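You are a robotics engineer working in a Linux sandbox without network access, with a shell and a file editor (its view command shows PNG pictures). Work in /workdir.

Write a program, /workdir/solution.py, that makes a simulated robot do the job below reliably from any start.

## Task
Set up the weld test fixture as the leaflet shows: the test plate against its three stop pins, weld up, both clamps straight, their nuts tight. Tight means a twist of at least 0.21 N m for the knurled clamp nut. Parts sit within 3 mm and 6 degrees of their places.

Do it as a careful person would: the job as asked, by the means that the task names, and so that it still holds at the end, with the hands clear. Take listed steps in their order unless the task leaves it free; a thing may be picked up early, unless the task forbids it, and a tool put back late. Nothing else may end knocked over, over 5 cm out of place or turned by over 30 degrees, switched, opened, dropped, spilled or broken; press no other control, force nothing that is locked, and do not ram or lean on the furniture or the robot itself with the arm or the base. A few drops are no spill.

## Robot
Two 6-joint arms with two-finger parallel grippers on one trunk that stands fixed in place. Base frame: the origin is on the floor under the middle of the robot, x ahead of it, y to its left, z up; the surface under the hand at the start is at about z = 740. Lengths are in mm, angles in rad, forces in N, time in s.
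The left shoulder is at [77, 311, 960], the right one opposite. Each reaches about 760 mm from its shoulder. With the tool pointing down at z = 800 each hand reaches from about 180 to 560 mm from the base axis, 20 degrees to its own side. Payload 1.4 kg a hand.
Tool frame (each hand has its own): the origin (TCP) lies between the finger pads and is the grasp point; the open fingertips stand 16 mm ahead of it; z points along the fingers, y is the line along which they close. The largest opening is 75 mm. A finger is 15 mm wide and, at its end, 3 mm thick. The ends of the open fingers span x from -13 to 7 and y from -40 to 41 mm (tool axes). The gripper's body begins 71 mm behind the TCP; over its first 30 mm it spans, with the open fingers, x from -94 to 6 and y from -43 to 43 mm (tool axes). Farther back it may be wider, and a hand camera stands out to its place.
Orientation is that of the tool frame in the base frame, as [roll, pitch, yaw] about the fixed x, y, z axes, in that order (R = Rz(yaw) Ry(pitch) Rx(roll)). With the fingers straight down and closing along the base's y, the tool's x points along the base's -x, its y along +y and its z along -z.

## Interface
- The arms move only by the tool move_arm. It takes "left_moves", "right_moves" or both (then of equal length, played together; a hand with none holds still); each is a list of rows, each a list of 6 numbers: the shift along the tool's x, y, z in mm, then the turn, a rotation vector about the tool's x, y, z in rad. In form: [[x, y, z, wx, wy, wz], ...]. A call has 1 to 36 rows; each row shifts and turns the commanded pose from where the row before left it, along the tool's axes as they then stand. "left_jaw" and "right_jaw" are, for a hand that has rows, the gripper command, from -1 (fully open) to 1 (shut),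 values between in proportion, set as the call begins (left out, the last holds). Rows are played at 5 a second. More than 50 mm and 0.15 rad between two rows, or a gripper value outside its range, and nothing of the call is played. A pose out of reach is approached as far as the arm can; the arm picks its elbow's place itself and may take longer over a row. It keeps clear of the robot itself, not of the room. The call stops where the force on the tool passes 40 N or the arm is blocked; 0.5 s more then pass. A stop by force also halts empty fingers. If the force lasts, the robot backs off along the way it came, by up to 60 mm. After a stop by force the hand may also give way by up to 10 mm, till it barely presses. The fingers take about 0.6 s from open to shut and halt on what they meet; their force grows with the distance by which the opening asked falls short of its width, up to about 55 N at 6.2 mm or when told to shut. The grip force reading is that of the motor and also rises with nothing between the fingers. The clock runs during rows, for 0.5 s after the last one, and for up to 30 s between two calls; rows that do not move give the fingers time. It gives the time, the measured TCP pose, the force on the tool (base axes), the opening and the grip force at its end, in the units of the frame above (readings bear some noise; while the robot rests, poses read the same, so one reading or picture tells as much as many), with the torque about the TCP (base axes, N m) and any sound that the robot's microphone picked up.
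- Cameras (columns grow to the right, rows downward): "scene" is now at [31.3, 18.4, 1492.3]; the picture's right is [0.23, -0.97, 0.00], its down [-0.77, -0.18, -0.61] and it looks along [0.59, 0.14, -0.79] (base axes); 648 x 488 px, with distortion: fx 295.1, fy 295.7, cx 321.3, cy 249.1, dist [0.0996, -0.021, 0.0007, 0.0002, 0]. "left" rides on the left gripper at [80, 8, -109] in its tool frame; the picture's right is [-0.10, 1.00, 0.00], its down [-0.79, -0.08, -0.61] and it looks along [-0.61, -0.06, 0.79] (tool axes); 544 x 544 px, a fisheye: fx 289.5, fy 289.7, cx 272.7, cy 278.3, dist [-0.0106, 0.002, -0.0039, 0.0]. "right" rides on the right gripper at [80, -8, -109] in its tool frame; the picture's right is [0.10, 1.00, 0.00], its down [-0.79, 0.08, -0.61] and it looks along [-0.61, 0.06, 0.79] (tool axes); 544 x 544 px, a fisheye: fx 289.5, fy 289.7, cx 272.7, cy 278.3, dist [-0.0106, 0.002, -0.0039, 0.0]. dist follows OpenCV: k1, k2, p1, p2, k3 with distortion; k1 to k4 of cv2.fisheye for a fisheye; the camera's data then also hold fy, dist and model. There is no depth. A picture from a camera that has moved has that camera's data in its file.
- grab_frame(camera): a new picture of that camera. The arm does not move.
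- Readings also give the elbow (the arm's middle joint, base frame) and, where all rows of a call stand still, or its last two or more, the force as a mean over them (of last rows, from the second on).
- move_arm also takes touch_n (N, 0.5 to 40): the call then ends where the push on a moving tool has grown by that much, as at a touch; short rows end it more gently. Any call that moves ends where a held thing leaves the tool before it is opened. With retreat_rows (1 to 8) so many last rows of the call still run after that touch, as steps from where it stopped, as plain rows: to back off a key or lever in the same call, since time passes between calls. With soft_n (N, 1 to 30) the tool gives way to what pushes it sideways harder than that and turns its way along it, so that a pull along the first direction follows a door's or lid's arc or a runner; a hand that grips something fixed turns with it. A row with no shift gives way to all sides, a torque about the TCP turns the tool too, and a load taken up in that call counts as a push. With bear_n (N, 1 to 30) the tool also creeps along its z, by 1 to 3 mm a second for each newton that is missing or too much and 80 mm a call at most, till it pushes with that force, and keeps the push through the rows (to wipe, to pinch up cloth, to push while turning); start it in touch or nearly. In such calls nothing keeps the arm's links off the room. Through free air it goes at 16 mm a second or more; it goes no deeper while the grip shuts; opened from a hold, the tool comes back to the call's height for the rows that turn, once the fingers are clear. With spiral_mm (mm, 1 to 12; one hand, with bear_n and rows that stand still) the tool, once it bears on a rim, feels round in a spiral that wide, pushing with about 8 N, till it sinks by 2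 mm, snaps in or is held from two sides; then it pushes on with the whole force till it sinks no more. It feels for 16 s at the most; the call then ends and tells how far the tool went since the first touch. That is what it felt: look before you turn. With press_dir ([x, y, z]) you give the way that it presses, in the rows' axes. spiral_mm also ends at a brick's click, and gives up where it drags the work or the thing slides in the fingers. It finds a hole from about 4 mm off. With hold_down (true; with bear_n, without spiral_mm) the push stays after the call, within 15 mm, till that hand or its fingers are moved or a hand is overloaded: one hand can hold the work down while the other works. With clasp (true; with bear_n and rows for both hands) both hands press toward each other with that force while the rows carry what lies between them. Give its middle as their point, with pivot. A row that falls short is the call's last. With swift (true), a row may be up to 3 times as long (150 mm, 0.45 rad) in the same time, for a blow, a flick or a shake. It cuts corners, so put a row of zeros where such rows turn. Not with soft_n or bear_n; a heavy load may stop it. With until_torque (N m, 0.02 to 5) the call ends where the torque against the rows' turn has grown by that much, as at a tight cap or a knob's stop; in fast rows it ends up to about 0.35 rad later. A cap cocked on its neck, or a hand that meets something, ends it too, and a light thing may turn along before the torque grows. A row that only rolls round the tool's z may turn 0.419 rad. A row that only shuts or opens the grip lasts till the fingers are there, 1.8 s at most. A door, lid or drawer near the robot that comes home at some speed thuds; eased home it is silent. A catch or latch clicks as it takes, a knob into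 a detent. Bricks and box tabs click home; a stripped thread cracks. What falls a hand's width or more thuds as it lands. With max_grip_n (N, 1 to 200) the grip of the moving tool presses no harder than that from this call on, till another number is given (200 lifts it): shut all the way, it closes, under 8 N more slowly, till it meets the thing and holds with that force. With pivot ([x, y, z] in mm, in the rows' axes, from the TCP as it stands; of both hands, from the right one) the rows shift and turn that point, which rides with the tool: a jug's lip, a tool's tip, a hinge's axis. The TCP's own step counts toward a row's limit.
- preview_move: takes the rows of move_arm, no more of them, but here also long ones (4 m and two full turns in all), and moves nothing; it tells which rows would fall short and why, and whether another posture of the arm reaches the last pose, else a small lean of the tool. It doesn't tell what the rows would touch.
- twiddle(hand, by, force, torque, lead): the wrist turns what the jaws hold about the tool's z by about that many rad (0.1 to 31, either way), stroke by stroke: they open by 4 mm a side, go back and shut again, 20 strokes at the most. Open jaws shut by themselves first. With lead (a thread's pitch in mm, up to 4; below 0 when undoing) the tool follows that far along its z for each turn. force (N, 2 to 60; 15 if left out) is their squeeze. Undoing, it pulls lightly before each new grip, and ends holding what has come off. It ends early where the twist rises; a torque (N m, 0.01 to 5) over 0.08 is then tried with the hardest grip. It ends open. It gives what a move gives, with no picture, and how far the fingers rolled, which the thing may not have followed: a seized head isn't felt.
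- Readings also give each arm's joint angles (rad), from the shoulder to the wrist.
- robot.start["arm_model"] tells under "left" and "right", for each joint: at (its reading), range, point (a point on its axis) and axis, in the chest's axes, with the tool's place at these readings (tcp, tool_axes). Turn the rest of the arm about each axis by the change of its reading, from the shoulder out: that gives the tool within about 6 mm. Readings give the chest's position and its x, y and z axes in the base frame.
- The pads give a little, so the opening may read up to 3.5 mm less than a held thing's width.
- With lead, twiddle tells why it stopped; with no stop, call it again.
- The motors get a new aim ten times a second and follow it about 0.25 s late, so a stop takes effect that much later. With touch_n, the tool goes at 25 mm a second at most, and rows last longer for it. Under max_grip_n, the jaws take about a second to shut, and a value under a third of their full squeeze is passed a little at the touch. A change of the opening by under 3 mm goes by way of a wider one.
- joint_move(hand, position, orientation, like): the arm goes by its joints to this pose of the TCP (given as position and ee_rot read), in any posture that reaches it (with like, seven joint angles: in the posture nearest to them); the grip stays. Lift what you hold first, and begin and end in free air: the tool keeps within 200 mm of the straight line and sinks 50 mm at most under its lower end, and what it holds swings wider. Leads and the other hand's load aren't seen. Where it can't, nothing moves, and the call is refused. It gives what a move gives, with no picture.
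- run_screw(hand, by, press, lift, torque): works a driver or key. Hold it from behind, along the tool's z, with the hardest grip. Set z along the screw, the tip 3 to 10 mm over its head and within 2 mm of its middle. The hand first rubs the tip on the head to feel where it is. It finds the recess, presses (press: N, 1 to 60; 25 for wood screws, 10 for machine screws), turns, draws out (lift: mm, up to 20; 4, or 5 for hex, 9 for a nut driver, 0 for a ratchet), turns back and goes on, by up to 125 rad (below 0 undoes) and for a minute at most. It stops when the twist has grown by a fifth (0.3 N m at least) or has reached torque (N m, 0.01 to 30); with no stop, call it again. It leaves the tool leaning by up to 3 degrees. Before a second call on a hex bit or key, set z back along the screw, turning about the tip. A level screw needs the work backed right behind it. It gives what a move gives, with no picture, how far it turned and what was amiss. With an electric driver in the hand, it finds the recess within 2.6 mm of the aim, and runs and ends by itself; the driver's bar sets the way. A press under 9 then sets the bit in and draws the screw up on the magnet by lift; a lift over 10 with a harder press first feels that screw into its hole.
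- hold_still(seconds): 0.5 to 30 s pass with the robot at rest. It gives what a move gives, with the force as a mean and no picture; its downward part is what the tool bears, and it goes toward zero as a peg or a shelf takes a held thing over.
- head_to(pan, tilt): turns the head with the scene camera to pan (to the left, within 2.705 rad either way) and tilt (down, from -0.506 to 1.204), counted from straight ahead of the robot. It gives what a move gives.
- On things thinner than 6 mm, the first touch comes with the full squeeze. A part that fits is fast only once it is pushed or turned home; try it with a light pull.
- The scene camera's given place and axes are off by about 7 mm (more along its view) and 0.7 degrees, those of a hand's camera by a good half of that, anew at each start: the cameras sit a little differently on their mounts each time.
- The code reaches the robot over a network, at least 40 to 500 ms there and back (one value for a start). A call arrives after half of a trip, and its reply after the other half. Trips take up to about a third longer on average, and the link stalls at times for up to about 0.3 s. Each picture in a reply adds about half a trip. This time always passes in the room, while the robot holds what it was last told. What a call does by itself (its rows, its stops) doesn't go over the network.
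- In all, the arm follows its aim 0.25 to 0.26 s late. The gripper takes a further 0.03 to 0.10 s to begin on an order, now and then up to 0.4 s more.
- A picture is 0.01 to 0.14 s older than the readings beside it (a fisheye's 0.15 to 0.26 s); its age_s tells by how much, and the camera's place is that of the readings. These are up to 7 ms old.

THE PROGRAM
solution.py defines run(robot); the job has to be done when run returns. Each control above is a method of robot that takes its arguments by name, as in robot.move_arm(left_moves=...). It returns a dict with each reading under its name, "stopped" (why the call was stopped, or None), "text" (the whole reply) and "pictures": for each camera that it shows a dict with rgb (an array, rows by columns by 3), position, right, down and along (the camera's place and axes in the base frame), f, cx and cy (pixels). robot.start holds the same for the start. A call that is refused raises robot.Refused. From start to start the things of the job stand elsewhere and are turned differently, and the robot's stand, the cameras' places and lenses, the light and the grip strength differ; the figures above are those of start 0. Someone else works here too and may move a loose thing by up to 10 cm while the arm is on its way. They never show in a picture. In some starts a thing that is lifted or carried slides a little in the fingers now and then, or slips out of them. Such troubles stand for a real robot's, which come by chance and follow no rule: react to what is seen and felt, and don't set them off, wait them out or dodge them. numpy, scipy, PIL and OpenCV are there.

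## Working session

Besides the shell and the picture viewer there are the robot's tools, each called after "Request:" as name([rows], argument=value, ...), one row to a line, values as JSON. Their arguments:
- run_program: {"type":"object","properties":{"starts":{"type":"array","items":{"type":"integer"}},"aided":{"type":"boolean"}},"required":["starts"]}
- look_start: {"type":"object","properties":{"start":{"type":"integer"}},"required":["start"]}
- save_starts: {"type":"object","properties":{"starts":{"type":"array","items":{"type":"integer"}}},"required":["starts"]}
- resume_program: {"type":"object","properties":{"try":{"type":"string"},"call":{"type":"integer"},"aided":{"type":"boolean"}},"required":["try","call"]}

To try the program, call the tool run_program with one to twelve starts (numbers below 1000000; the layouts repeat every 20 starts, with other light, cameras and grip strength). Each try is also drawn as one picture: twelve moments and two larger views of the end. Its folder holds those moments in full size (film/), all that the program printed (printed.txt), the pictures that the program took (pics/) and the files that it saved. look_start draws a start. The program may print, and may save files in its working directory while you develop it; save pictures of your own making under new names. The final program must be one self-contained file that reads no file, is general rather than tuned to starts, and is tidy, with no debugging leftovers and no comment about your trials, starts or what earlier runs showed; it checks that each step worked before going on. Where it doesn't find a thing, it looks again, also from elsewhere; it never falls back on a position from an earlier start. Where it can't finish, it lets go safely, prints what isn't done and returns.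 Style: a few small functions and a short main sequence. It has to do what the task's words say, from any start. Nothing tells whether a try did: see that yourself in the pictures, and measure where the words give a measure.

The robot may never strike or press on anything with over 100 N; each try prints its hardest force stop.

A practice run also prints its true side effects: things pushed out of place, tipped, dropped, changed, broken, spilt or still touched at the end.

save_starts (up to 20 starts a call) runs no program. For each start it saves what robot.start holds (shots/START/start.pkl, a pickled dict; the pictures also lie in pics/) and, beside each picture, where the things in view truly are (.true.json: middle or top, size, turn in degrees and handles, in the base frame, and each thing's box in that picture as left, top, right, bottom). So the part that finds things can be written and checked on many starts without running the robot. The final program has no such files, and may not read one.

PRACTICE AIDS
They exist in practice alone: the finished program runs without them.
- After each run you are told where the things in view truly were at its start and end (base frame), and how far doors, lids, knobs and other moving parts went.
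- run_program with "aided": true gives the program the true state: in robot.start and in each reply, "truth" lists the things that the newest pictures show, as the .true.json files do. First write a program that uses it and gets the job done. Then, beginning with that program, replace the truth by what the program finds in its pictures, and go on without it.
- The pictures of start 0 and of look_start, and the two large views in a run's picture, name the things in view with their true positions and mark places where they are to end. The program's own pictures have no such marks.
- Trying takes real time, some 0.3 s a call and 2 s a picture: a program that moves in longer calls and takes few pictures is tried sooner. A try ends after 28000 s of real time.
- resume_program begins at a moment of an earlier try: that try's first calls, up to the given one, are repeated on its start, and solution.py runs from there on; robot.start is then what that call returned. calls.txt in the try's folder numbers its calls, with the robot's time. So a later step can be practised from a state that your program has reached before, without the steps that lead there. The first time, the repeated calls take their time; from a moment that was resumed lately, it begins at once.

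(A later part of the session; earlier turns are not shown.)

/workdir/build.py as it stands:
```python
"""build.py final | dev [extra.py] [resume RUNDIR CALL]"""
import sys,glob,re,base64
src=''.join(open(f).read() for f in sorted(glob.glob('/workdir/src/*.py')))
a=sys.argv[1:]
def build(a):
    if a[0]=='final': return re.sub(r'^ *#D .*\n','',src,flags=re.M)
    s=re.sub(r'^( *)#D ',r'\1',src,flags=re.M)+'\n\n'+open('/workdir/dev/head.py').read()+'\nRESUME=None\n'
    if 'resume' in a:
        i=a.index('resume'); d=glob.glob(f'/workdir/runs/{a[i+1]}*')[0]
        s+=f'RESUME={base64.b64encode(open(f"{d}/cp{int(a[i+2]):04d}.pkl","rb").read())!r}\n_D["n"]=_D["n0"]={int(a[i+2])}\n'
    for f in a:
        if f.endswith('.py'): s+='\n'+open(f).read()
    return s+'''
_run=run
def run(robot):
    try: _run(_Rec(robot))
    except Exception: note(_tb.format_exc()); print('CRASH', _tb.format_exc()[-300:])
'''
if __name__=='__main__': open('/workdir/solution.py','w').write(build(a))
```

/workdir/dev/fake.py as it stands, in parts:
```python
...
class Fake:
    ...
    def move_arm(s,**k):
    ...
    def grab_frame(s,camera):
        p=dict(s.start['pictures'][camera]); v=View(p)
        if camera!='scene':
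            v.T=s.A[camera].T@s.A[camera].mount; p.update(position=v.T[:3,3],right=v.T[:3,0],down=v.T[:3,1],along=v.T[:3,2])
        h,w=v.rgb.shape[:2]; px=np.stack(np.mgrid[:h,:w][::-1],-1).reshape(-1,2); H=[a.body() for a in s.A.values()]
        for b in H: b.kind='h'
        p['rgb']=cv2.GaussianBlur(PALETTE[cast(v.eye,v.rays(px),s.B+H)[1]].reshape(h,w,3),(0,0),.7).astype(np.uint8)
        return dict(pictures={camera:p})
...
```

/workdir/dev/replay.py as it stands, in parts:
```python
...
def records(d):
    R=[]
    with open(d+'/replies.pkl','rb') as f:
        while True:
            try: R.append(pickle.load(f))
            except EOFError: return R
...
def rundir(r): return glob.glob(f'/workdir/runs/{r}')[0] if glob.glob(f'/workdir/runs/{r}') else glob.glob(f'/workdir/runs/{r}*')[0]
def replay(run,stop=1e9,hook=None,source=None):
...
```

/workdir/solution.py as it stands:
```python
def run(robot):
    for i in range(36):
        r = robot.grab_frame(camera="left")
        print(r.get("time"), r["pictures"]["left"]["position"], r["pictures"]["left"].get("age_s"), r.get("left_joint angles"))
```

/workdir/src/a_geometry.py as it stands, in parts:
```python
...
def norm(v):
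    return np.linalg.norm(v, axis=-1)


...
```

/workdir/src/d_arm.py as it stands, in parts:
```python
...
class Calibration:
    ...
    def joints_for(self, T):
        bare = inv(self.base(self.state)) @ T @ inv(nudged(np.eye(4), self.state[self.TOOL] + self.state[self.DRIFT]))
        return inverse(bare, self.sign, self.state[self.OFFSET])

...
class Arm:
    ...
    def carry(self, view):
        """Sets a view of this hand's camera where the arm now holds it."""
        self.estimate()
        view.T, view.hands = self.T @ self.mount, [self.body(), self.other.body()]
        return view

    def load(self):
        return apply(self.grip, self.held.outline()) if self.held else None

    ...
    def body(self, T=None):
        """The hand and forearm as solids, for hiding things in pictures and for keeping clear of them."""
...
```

View /workdir/tmp/a.png

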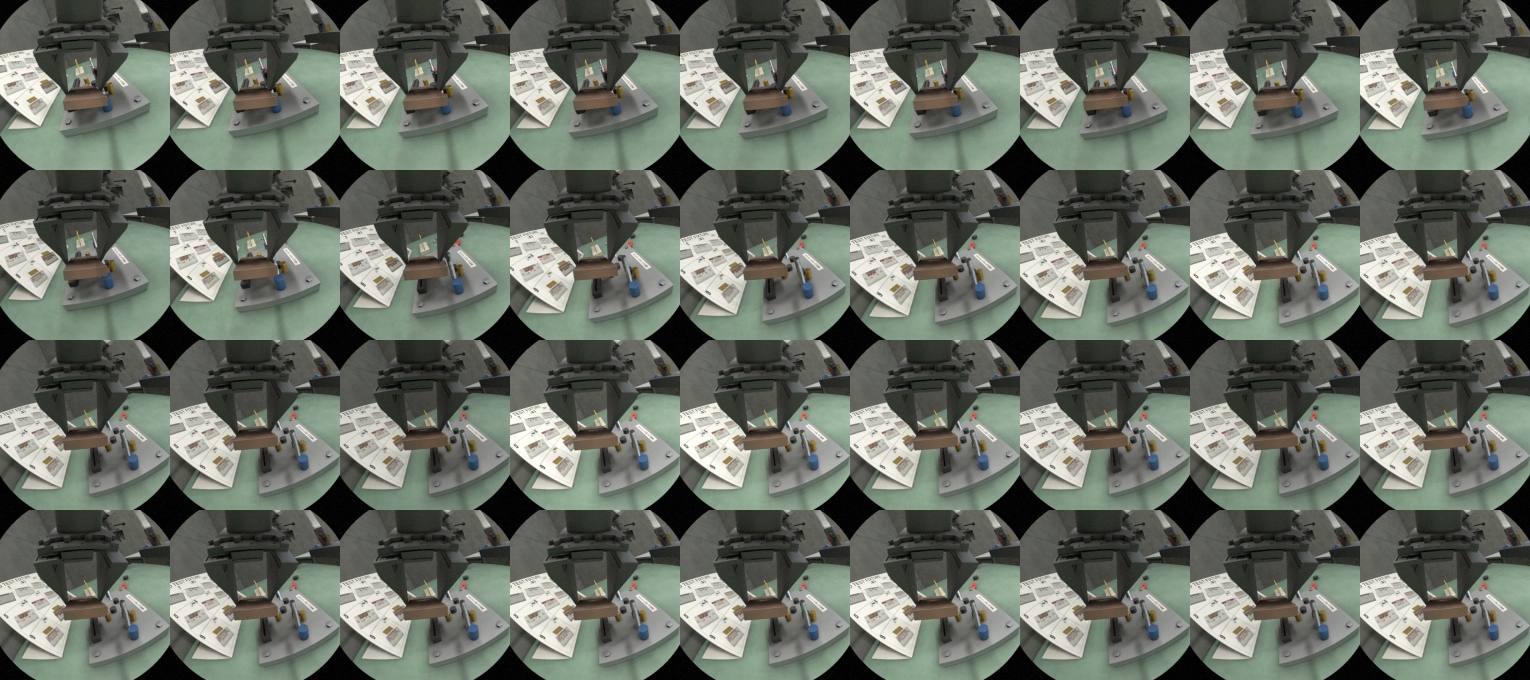

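```bash
cd /workdir && export OMP_NUM_THREADS=1 OPENBLAS_NUM_THREADS=1; ls runs/027_start134/cp* | head -12; cat > tmp/burst.py <<'E'
import sys; sys.path.insert(0,'/workdir/dev')
from replay import *
import base64,json
d=rundir('027_start134'); g={'__name__':'sol'}; exec(open(d+'/solution.py').read(),g); g['_D'].update(replay=True,logname='/workdir/tmp/replay.log')
cell=g['restore'](None,base64.b64encode(open(d+'/cp0311.pkl','rb').read()))[0]; arm=cell.left
np.set_printoptions(precision=3)
T=None
for p in sorted(glob.glob(sys.argv[1]+'/pics/*left.png'))[int(sys.argv[2])::-1]:
    pic=json.load(open(p[:-3]+'json')); pic['rgb']=cv2.imread(p)[...,::-1]
    v=g['View'](pic); arm.reading=v.T@g['inv'](arm.given_mount); arm.opening=float(sys.argv[3]); arm.carry(v); est=arm.T.copy()
    best=None
    for k in range(12):
        v.T=g['nudged'](est@arm.mount if T is None else T,np.random.default_rng(k).normal(size=6)*[10,10,10,.06,.06,.06]*(k>0)); v.hands=[arm.body(v.T@g['inv'](arm.mount))]
        for s in (1,.3): f=g['Fit']([v],[cell.fixture,*cell.placed],[],np.array([8,8,8,.05,.05,.05])*s,of_camera=True)
        if best is None or f.share>best[0]: best=(f.share,v.T)
        if f.share>.55: break
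    T=best[1]; tool=T@g['inv'](arm.mount)
    print(p[-12:-9],'%.2f'%best[0],g['tw'](est,tool).round(1),arm.calibration.joints_for(est)[0],arm.calibration.joints_for(tool)[0]-arm.calibration.joints_for(est)[0])
E
python3 tmp/burst.py runs/032_start134 17 49.5
```

```text
runs/027_start134/cp0056.pkl
runs/027_start134/cp0085.pkl
runs/027_start134/cp0115.pkl
runs/027_start134/cp0145.pkl
runs/027_start134/cp0176.pkl
runs/027_start134/cp0217.pkl
runs/027_start134/cp0249.pkl
runs/027_start134/cp0280.pkl
runs/027_start134/cp0311.pkl
runs/027_start134/cp0433.pkl
runs/027_start134/cp0499.pkl
runs/027_start134/cp0542.pklbash: 15036 Killed                     python3 tmp/burst.py runs/032_start134 17 49.5
```

```bash
cd /workdir && export OMP_NUM_THREADS=1 OPENBLAS_NUM_THREADS=1; cat $(ls runs/032_start134/pics/*left.json | head -1); (ulimit -v 3000000; timeout 100 python3 tmp/burst.py runs/032_start134 17 49.5 2>&1 | tail -30)
```

```text
{"position": [616.0, 213.2, 903.8], "right": [0.9203, 0.0057, 0.3912], "down": [-0.3647, -0.3496, 0.863], "along": [0.1417, -0.9369, -0.3196], "f": 289.5, "cx": 272.7, "cy": 278.3, "fy": 289.7, "dist": [-0.0106, 0.002, -0.0039, 0.0], "model": "fisheye", "age_s": 0.205}463 0.66 [-0.9  2.2 -2.3  0.3  0.8 -0.1] [ 0.305  1.072  0.83   0.747  1.124 -1.154] [-0.003  0.013 -0.023  0.028 -0.001 -0.005]
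462 0.65 [-0.9  2.2 -2.4  0.3  0.8 -0.1] [ 0.305  1.072  0.83   0.747  1.124 -1.154] [-0.003  0.013 -0.023  0.028 -0.001 -0.005]
461 0.63 [-2.6  3.  -4.2  0.4  1.1  0. ] [ 0.305  1.072  0.83   0.747  1.124 -1.154] [-0.004  0.007 -0.007  0.022 -0.001 -0.004]
460 0.60 [-5.4  3.9 -7.4  0.6  1.4 -0. ] [ 0.305  1.072  0.83   0.747  1.124 -1.154] [-0.003 -0.002  0.02   0.01   0.001 -0.005]
459 0.58 [-6.8  4.4 -9.4  0.8  1.6 -0. ] [ 0.305  1.071  0.834  0.749  1.125 -1.154] [-0.003 -0.005  0.032  0.006  0.002 -0.006]
458 0.60 [-10.3   6.8 -13.2   1.3   2.2   0.2] [ 0.305  1.072  0.835  0.75   1.124 -1.155] [-0.003 -0.012  0.054  0.004  0.009 -0.005]
457 0.57 [-17.3  13.1 -20.5   2.4   4.    0.9] [ 0.305  1.072  0.834  0.75   1.125 -1.155] [-0.006 -0.019  0.079  0.02   0.022 -0.004]
456 0.63 [-25.2  19.1 -28.4   3.8   6.    1.2] [ 0.305  1.072  0.832  0.757  1.13  -1.155] [-0.008 -0.016  0.088  0.05   0.035 -0.007]
455 0.63 [-24.6  16.4 -28.8   3.1   5.4   0.8] [ 0.304  1.071  0.836  0.776  1.141 -1.154] [-0.007 -0.021  0.107  0.023  0.026 -0.007]
454 0.57 [-19.9   9.9 -24.7   1.7   3.5   0.3] [ 0.301  1.072  0.84   0.809  1.159 -1.155] [-0.003 -0.03   0.129 -0.031  0.01  -0.004]
453 0.57 [-20.    9.5 -25.6   1.6   3.4   0. ] [ 0.302  1.071  0.843  0.808  1.162 -1.155] [-0.003 -0.03   0.131 -0.034  0.007 -0.009]
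Traceback (most recent call last):
  File "/workdir/tmp/burst.py", line 14, in <module>
    for s in (1,.3): f=g['Fit']([v],[cell.fixture,*cell.placed],[],np.array([8,8,8,.05,.05,.05])*s,of_camera=True)
                       ~~~~~~~~^^^^^^^^^^^^^^^^^^^^^^^^^^^^^^^^^^^^^^^^^^^^^^^^^^^^^^^^^^^^^^^^^^^^^^^^^^^^^^^^^^^
  File "<string>", line 441, in __init__
  File "<string>", line 397, in search
numpy._core._exceptions._ArrayMemoryError: Unable to allocate 977. KiB for an array with shape (691, 181) and data type float64
```

```bash
cd /workdir && cat > tmp/r1.py <<'E'
import sys; sys.path.insert(0,'/workdir/dev')
from replay import *
R=records(rundir(sys.argv[1])); i=-1; s=sys.argv[4]
for n,k,r in R:
    i+=1+(r.get('extra',0) if isinstance(r,dict) else 0)
    if int(sys.argv[2])<=i<=int(sys.argv[3]) and s+'_position' in r: print(i,n[:4],[(len(b) if isinstance(b,list) else b) for a,b in k.items()],r['time'], r[s+'_position'],r[s+'_joint angles'],r[s+'_ft_force'],r['stopped'] or '',[l[:200] for l in r['text'].split('\n') if 'reach' in l or 'slow' in l or 'longer' in l])
E
python3 tmp/r1.py 025_start114 314 345 left; ./lg 025_start114 313 345 xxxx | cut -c1-150; python3 tmp/r1.py 027_start134 312 322 left
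```

```text
314 move [2, -0.9466666666666668] 524.9 [568.4, 112.6, 806.6] [0.241, 0.838, 0.0, 1.464, 0.234, 1.072, -0.517] [-1.3, 0.7, -1.3]  []
315 move [14] 528.5 [642.0, 224.5, 804.3] [-0.026, 1.349, 0.0, 0.461, 0.981, 0.801, -0.932] [12.4, 0.9, -2.3]  []
316 hold [0.5] 529.6 [647.7, 224.5, 810.6] [-0.026, 1.34, 0.0, 0.461, 0.962, 0.801, -0.932] [9.2, 0.6, -1.5]  []
317 hold [0.5] 530.7 [646.9, 224.5, 809.1] [-0.026, 1.34, 0.0, 0.466, 0.96, 0.801, -0.932] [9.3, 1.0, -1.4]  []
318 hold [0.5] 531.8 [646.9, 224.5, 809.1] [-0.026, 1.34, 0.0, 0.466, 0.96, 0.801, -0.932] [10.4, 1.3, -2.7]  []
320 move [6] 534.1 [668.1, 225.8, 780.9] [-0.028, 1.504, 0.0, 0.265, 0.923, 0.796, -0.925] [-2.4, -0.5, 2.2]  []
321 hold [0.5] 535.2 [669.5, 225.3, 784.6] [-0.028, 1.499, 0.0, 0.264, 0.923, 0.794, -0.925] [-3.2, -0.2, 7.5]  []
322 hold [0.5] 536.3 [660.0, 224.3, 772.3] [-0.028, 1.518, 0.0, 0.262, 0.951, 0.785, -0.925] [2.5, 0.4, -2.7]  []
323 hold [0.5] 537.4 [660.8, 224.3, 772.7] [-0.028, 1.517, 0.0, 0.265, 0.948, 0.785, -0.925] [2.2, 0.0, -3.3]  []
324 hold [0.5] 538.5 [660.8, 224.3, 772.8] [-0.028, 1.517, 0.0, 0.265, 0.948, 0.785, -0.925] [2.0, -0.1, -3.7]  []
326 move [19] 543.4 [638.2, 221.7, 750.8] [-0.023, 1.286, 0.0, 0.819, 0.628, 0.794, -0.918] [-3.9, -1.6, 0.8]  []
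327 move [4] 544.8 [641.6, 223.5, 746.4] [-0.026, 1.321, 0.0, 0.764, 0.651, 0.794, -0.911] [-4.1, -0.1, 1.2]  []
328 move [2] 545.8 [643.4, 224.6, 746.8] [-0.028, 1.337, 0.0, 0.73, 0.672, 0.796, -0.911] [-1.9, -0.5, 0.3]  []
329 move [3, 1.0] 547.3 [645.6, 226.3, 746.1] [-0.028, 1.344, 0.0, 0.717, 0.674, 0.806, -0.916] [-8.1, -0.7, 0.2]  []
330 move [5] 548.9 [638.7, 227.2, 751.7] [-0.026, 1.328, 0.0, 0.712, 0.73, 0.82, -0.916] [6.8, 1.2, -6.9]  []
331 move [36] 556.8 [638.4, 227.3, 751.6] [-0.026, 1.328, 0.0, 0.714, 0.73, 0.822, -0.916] [1.2, 0.7, -6.3]  []
332 move [8] 559.1 [638.4, 227.3, 751.6] [-0.026, 1.328, 0.0, 0.714, 0.73, 0.822, -0.916] [0.8, 0.1, -5.6]  []
333 move [23] 564.3 [558.5, 13.3, 793.3] [0.374, 1.164, 0.0, 0.873, 0.73, 0.826, -1.031] [13.4, -3.7, -5.5]  []
334 move [29] 571.9 [558.2, 13.3, 792.8] [0.374, 1.164, 0.0, 0.874, 0.728, 0.826, -1.031] [2.1, 0.4, -4.9]  []
335 hold [0.5] 573.0 [558.2, 13.3, 792.8] [0.374, 1.164, 0.0, 0.874, 0.728, 0.826, -1.031] [2.1, -1.0, -3.9]  []
338 move [4] 576.2 [565.7, 8.8, 793.9] [0.372, 1.168, 0.0, 0.883, 0.672, 0.805, -1.031] [-13.3, 3.9, -2.5]  []
339 hold [0.5] 577.3 [565.7, 8.9, 794.0] [0.37, 1.168, 0.0, 0.881, 0.672, 0.805, -1.031] [-4.8, 1.1, -4.2]  []
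342 move [6] 580.8 [566.7, 7.0, 784.3] [0.372, 1.185, 0.0, 0.892, 0.637, 0.798, -1.031] [-11.3, 4.0, 2.4]  []
343 move [3, 200, -0.5813333333333333] 582.2 [570.8, 2.2, 787.8] [0.374, 1.185, 0.0, 0.89, 0.609, 0.784, -1.033] [2.1, -0.5, 0.1]  []
344 move [5] 583.9 [574.7, 0.2, 826.5] [0.37, 1.131, 0.0, 0.853, 0.674, 0.77, -1.033] [-3.2, -0.4, -1.1]  []
345 hold [0.5] 585.0 [574.8, 0.2, 826.8] [0.37, 1.131, 0.0, 0.853, 0.674, 0.77, -1.033] [0.9, -0.3, -2.1]  []
313   look right 0.78/201 [-0.  0.  0.  0.  0.  0.]
313   refit post 0.94/79 [ 0.4 -0.8  0.1  0.   0.  -0. ] [572.  114.3 762.1]
313   RESULT post [ 0.4 -0.8  0.1  0.   0.  -0. ]
313 CHECKPOINT post
313 STEP plate [ 0.  0. 14.]
313   plan plate left take 2.8 on 1.6 direct 4.4 from [650 231 744] h-63 t51 to [568   3 782] h-84 t51 True
314   travel left [646.6 237.6 822.2] top 855 merit 4.0
319   DOUBT
319   look left 0.84/104 [-16.6  -2.9  -1.7   0.2   0.1  -0.2]
319   refit plate 0.80/99 [-0.2 -0.5 -0.1  0.   0.   0.2] [649.9 230.2 739.9]
319   travel left [646.3 237.1 776.6] top 815 merit 4.0
325   DOUBT
325   look left 0.67/83 [19.5  3.8  1.9  0.   0.2  0.1]
325   refit plate 0.66/82 [-0.1  0.7  0.6  0.   0.   0.6] [649.8 230.9 740.4]
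328   at grasp [-0.   0.1 -0.7 -0.5  0.2  0. ] [-1.9 -0.5  0.3]
329   closed [ 2.1  1.9 -1.2  0.2 -0.1  0.2] [-8.1 -0.7  0.2] 49.8
330   plate goal [ -4.5  -6.1   1.4  -9.4  -0.1 179.8]
330   travel left [569.5  11.5 812.6] top 880 merit 4.0
330   travel right [ 260. -460.  990.] top 990 merit 10.0
333   watch [np.int64(38), np.int64(70), np.int64(72)] 100
333   travel right [462.4 -42.7 897.1] top 991 merit 5.7
336   look right 0.74/163 [ 0.1 -0.5  0.3 -0.   0.  -0. ]
337   look left 0.70/141 [-2.2  0.8 -1.6  0.1  0.3  0. ]
337   measure plate 1.5 0 0 0.64/90 [ 3.1  0.4 -0.2  1.   0.5  0.1]
340   look right 0.74/152 [-0.  0.  0.  0.  0.  0.]
341   look left 0.75/139 [-0.8 -0.  -0.1  0.   0.1 -0. ]
341   measure plate 0.7 0 0 0.55/67 [-0.1 -1.1 -0.1 -0.2  0.1  0.1]
342   set down [-1.7  1.3 -1.   0.3  0.8  0.4] [-11.3   4.    2.4]
312 move [2, -0.9466666666666668] 504.7 [568.1, 113.3, 805.2] [0.243, 0.845, 0.0, 1.45, 0.255, 1.077, -0.527] [-1.3, -1.0, -1.6]  []
313 move [12] 507.8 [641.3, 233.0, 810.4] [-0.04, 1.299, 0.0, 0.543, 0.948, 0.799, -0.958] [13.0, 0.8, -2.0]  []
314 hold [0.5] 508.8 [641.7, 233.0, 810.1] [-0.04, 1.299, 0.0, 0.545, 0.944, 0.799, -0.958] [12.6, 1.4, -1.4]  []
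315 hold [0.5] 509.9 [641.3, 232.8, 809.2] [-0.04, 1.297, 0.0, 0.546, 0.944, 0.799, -0.958] [13.4, 1.6, -1.4]  []
316 hold [0.5] 511.0 [641.3, 232.8, 809.2] [-0.04, 1.297, 0.0, 0.546, 0.944, 0.799, -0.958] [11.4, 1.9, -2.4]  []
318 move [5] 512.9 [648.6, 234.9, 762.7] [-0.044, 1.473, 0.0, 0.377, 0.944, 0.794, -0.958] [8.2, 0.8, -4.0]  []
319 hold [0.5] 514.0 [652.0, 235.5, 766.0] [-0.045, 1.473, 0.0, 0.365, 0.941, 0.794, -0.958] [7.1, 1.4, -2.9]  []
320 hold [0.5] 515.0 [650.8, 235.3, 764.5] [-0.045, 1.473, 0.0, 0.37, 0.941, 0.794, -0.958] [7.2, 0.0, -2.6]  []
321 hold [0.5] 516.1 [650.9, 235.3, 764.5] [-0.045, 1.473, 0.0, 0.37, 0.941, 0.794, -0.958] [7.6, 0.8, -3.3]  []
```

```bash
cd /workdir && cat > tmp/el.py <<'E'
import sys; sys.path.insert(0,'/workdir/dev')
from replay import *
import re,collections
rows=[]; low=collections.defaultdict(list)
for d in sorted(glob.glob('/workdir/runs/02[0-7]_start*')):
    if not os.path.exists(d+'/replies.pkl'): continue
    R=records(d); i=-1; at={}; last=None
    L=open(d+'/log.txt').read()
    steps=[(int(a),b) for a,b in re.findall(r'^(\d+) STEP (\w+)',L,re.M)]
    def step(i): return ([b for a,b in steps if a<i] or ['survey'])[-1]
    for n,k,r in R:
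        i+=1+(r.get('extra',0) if isinstance(r,dict) else 0)
        if isinstance(r,dict) and 'left_position' in r: last=r
        at[i]=last
        if n=='move_arm' and isinstance(r,dict):
            s='left' if 'left_moves' in k else 'right'
            if r[s+'_joint angles'][3]<.53: low[d[14:],s,step(i)].append(r[s+'_joint angles'][3])
    for m in re.finditer(r'^(\d+)   look (\w+) [\d.]+/\d+ \[(.*)\]',L,re.M):
        c=np.array(m[3].split(),float); q=at[int(m[1])][m[2]+'_joint angles']; rows.append((d[14:],int(m[1]),m[2],step(int(m[1])),q,c))
rows=[r for r in rows if r[3]!='survey']
el=np.array([r[4][3] for r in rows]); e=np.array([np.linalg.norm(r[5][:3]) for r in rows])
for lo,hi in zip((0,.4,.5,.55,.6,.65,.7,.8,1,1.3),(.4,.5,.55,.6,.65,.7,.8,1,1.3,3.1)):
    m=(el>=lo)&(el<hi); print(lo,hi,m.sum(),np.percentile(e[m],[50,90,99,100]).round(1))
for r in rows:
    if np.linalg.norm(r[5][:3])>6: print(*r[:5],r[5].round(1))
for k,v in low.items(): print(*k,len(v),min(v))
E
python3 tmp/el.py
```

```text
0 0.4 9 [ 1.3  6.4 18.6 20. ]
0.4 0.5 9 [ 2.2  8.2 16.1 16.9]
0.5 0.55 11 [ 1.2  2.8  9.9 10.7]
0.55 0.6 100 [0.7 3.  4.8 7.7]
0.6 0.65 178 [0.9 2.4 3.7 5. ]
0.65 0.7 386 [0.8 1.8 4.  5.1]
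0.7 0.8 1538 [0.6 1.7 3.1 7.2]
0.8 1 1794 [0.6 1.4 2.7 3.4]
1 1.3 1726 [0.1 1.2 2.2 3.3]
1.3 3.1 5141 [0.5 1.4 2.4 3.8]
021_start87 124 right button [0.117, 1.108, 0.0, 0.553, 0.963, 0.684, -1.037] [-7.3 -1.7 -1.7  0.1 -0.  -0.1]
023_start33 76 right shield [0.281, 1.201, 0.0, 0.745, 0.382, 0.646, -1.127] [-6.8 -1.6 -1.7 -0.1 -0.1 -0.1]
024_start103 897 right shield [0.243, 1.424, 0.0, 0.419, 0.489, 0.489, -0.714] [-5.9 -1.1  0.3  0.1 -0.1 -0.1]
025_start114 319 left plate [-0.026, 1.34, 0.0, 0.466, 0.96, 0.801, -0.932] [-16.6  -2.9  -1.7   0.2   0.1  -0.2]
025_start114 325 left plate [-0.028, 1.517, 0.0, 0.265, 0.948, 0.785, -0.925] [19.5  3.8  1.9  0.   0.2  0.1]
027_start134 317 left plate [-0.04, 1.297, 0.0, 0.546, 0.944, 0.799, -0.958] [-10.3  -2.8  -0.9   0.1   0.   -0.1]
020_start60 right clamp 5 0.312
020_start61 right shield 5 0.457
020_start64 right shield 6 0.38
020_start65 left plate 3 0.506
020_start65 right shield 4 0.257
020_start67 left post 1 0.529
020_start67 right shield 5 0.393
020_start76 left plate 4 0.499
020_start79 left plate 3 0.473
020_start79 right shield 1 0.457
021_start93 right shield 1 0.499
021_start94 left plate 11 0.262
021_start95 right shield 1 0.508
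021_start99 right clamp 8 0.318
021_start99 right shield 5 0.295
022_start39 right shield 6 0.288
022_start60 right shield 12 0.281
022_start61 right shield 4 0.419
022_start92 right shield 1 0.483
023_start33 right shield 1 0.527
023_start64 right shield 6 0.323
023_start79 right shield 4 0.337
024_start100 right clamp 1 0.508
024_start103 right shield 7 0.389
024_start104 left plate 8 0.442
024_start105 left post 10 0.267
024_start105 left plate 5 0.471
024_start107 left post 2 0.478
024_start110 right post 8 0.312
024_start110 left plate 2 0.499
025_start114 left plate 2 0.265
025_start120 right clamp 1 0.503
025_start120 right shield 5 0.464
025_start124 left post 1 0.517
027_start134 left plate 3 0.377
027_start134 right shield 1 0.518
```

```bash
cd /workdir && cat > tmp/mk.py <<'E'
import sys; sys.path.insert(0,'/workdir/dev')
from replay import *
R=records(rundir('027_start134')); rows=R[331][1]['left_moves']
open('/workdir/solution.py','w').write(f'''
ROWS={rows!r}
def show(robot,r):
    print([r.get("left_" + k) for k in ("position", "ft_force", "joint angles")], r["stopped"], [l for l in r["text"].split("\\n") if "reach" in l])
    g=robot.grab_frame(camera="left")
    print("    ", [str(t)[:110] for t in g.get("truth",[]) if "plate" in str(t)])
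def run(robot):
    for a,b in {sys.argv[1]}:
        show(robot,robot.move_arm(left_moves=ROWS[a:b]))
    show(robot,robot.hold_still(seconds=2))
''')
E
python3 tmp/mk.py "((0,7),(7,12),(12,17),(17,23))"
```

```text
(no output)
```

Request:
resume_program(try="026_start134", call=395, aided=true)

```text
start 134: the program ran to its end; ended at 623 s after 10 calls; force stops 1, the hardest at 40 N; side effects: wf coupon is still touched; picture: runs/033_start134/film.png
truly, at the start (base frame, mm): rest button middle [404.0, 318.0, 763.0], turned -101.0 degrees; rest button middle [396.0, 276.0, 763.0], turned -101.0 degrees; rest button middle [387.0, 235.0, 763.0], turned -101.0 degrees; stop pin middle [379.0, 194.0, 767.0], turned -101.0 degrees; stop pin middle [453.0, 308.0, 767.0], turned -101.0 degrees; stop pin middle [445.0, 267.0, 767.0], turned -101.0 degrees; heel post middle [436.0, 225.0, 769.0], turned -101.0 degrees; heel post middle [428.0, 184.0, 769.0], turned -101.0 degrees; welded test plate middle [645.0, 221.0, 747.0], turned -63.0 degrees; strap clamp middle [477.0, -175.0, 746.0], turned -113.0 degrees; thick washer middle [575.0, -354.0, 744.0], turned -61.0 degrees; strap clamp middle [554.0, -235.0, 746.0], turned -85.0 degrees; thick washer middle [519.0, -343.0, 744.0], turned -97.0 degrees; spark shield middle [642.0, -272.0, 785.0], turned -84.0 degrees; knurled clamp nut middle [420.0, -269.0, 750.0], turned -10.0 degrees; knurled clamp nut middle [449.0, -359.0, 750.0], turned 22.0 degrees
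truly, at the end (base frame, mm): rest button middle [557.0, 40.0, 763.0], turned -111.0 degrees; rest button middle [578.0, 0.0, 763.0], turned -120.0 degrees; rest button middle [557.0, -40.0, 763.0], turned -126.0 degrees; stop pin middle [547.0, 62.0, 767.0], turned -107.0 degrees; stop pin middle [598.0, 26.0, 767.0], turned -90.0 degrees; stop pin middle [599.0, -26.0, 767.0], turned -126.0 degrees; heel post middle [566.0, 106.0, 769.0], turned -144.0 degrees; heel post middle [566.0, -106.0, 769.0], turned -102.0 degrees; welded test plate middle [598.0, 86.0, 824.0], turned -80.0 degrees; strap clamp middle [477.0, -175.0, 746.0], turned -113.0 degrees; thick washer middle [575.0, -354.0, 744.0], turned -61.0 degrees; strap clamp middle [554.0, -235.0, 746.0], turned -85.0 degrees; thick washer middle [519.0, -343.0, 744.0], turned -97.0 degrees; spark shield middle [642.0, -272.0, 785.0], turned -84.0 degrees; knurled clamp nut middle [420.0, -269.0, 750.0], turned -10.0 degrees; knurled clamp nut middle [449.0, -359.0, 750.0], turned 22.0 degrees
[[620.7, 187.2, 861.4], [0.3, 0.8, -5.0], [0.047, 1.237, 0.0, 0.443, 1.143, 0.824, -0.981]] None []
     ["{'name': 'welded test plate', 'centre': [587.0, 175.0, 839.0], 'size': [110.0, 50.0, 15.0], 'yaw': -68.0, 'til"]
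[[632.0, 122.3, 870.2], [-5.3, 2.8, -2.7], [0.178, 1.134, 0.0, 0.63, 0.908, 0.901, -1.035]] None []
     ["{'name': 'welded test plate', 'centre': [586.0, 120.0, 814.0], 'size': [110.0, 50.0, 15.0], 'yaw': -75.0, 'til"]
[[617.1, 83.6, 859.6], [1.2, 19.8, -7.4], [0.286, 1.094, 0.0, 0.717, 0.873, 1.035, -1.15]] None []
     ["{'name': 'welded test plate', 'centre': [595.0, 88.0, 818.0], 'size': [110.0, 50.0, 15.0], 'yaw': -80.0, 'tilt"]
[[602.6, 96.9, 832.9], [-12.1, 3.7, -8.6], [0.302, 1.073, 0.0, 0.826, 0.859, 1.138, -1.176]] stopped in row 3 (left hand): the force on the tool passed its limit at 40 N (the readings are from after the stop); the commanded pose is now the measured one []
     ["{'name': 'welded test plate', 'centre': [595.0, 89.0, 816.0], 'size': [110.0, 50.0, 15.0], 'yaw': -80.0, 'tilt"]
[[598.5, 97.2, 833.9], [-8.6, 4.0, -6.5], [0.298, 1.073, 0.0, 0.82, 0.88, 1.124, -1.169]] None []
     ["{'name': 'welded test plate', 'centre': [598.0, 86.0, 824.0], 'size': [110.0, 50.0, 15.0], 'yaw': -80.0, 'tilt"]
```

```bash
cd /workdir && python3 build.py final && cmp solution.py old/final_026.py && echo same && wc -l src/*.py solution.py
```

```text
same
   102 src/a_geometry.py
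   187 src/b_models.py
   162 src/c_vision.py
   268 src/d_arm.py
   132 src/e_finding.py
   164 src/f_cell.py
   111 src/g_survey.py
   141 src/h_planning.py
   212 src/i_handling.py
    78 src/ii_dislodging.py
   148 src/j_steps.py
   248 src/jj_shield.py
   126 src/k_main.py
  2022 solution.py
  4101 total
```

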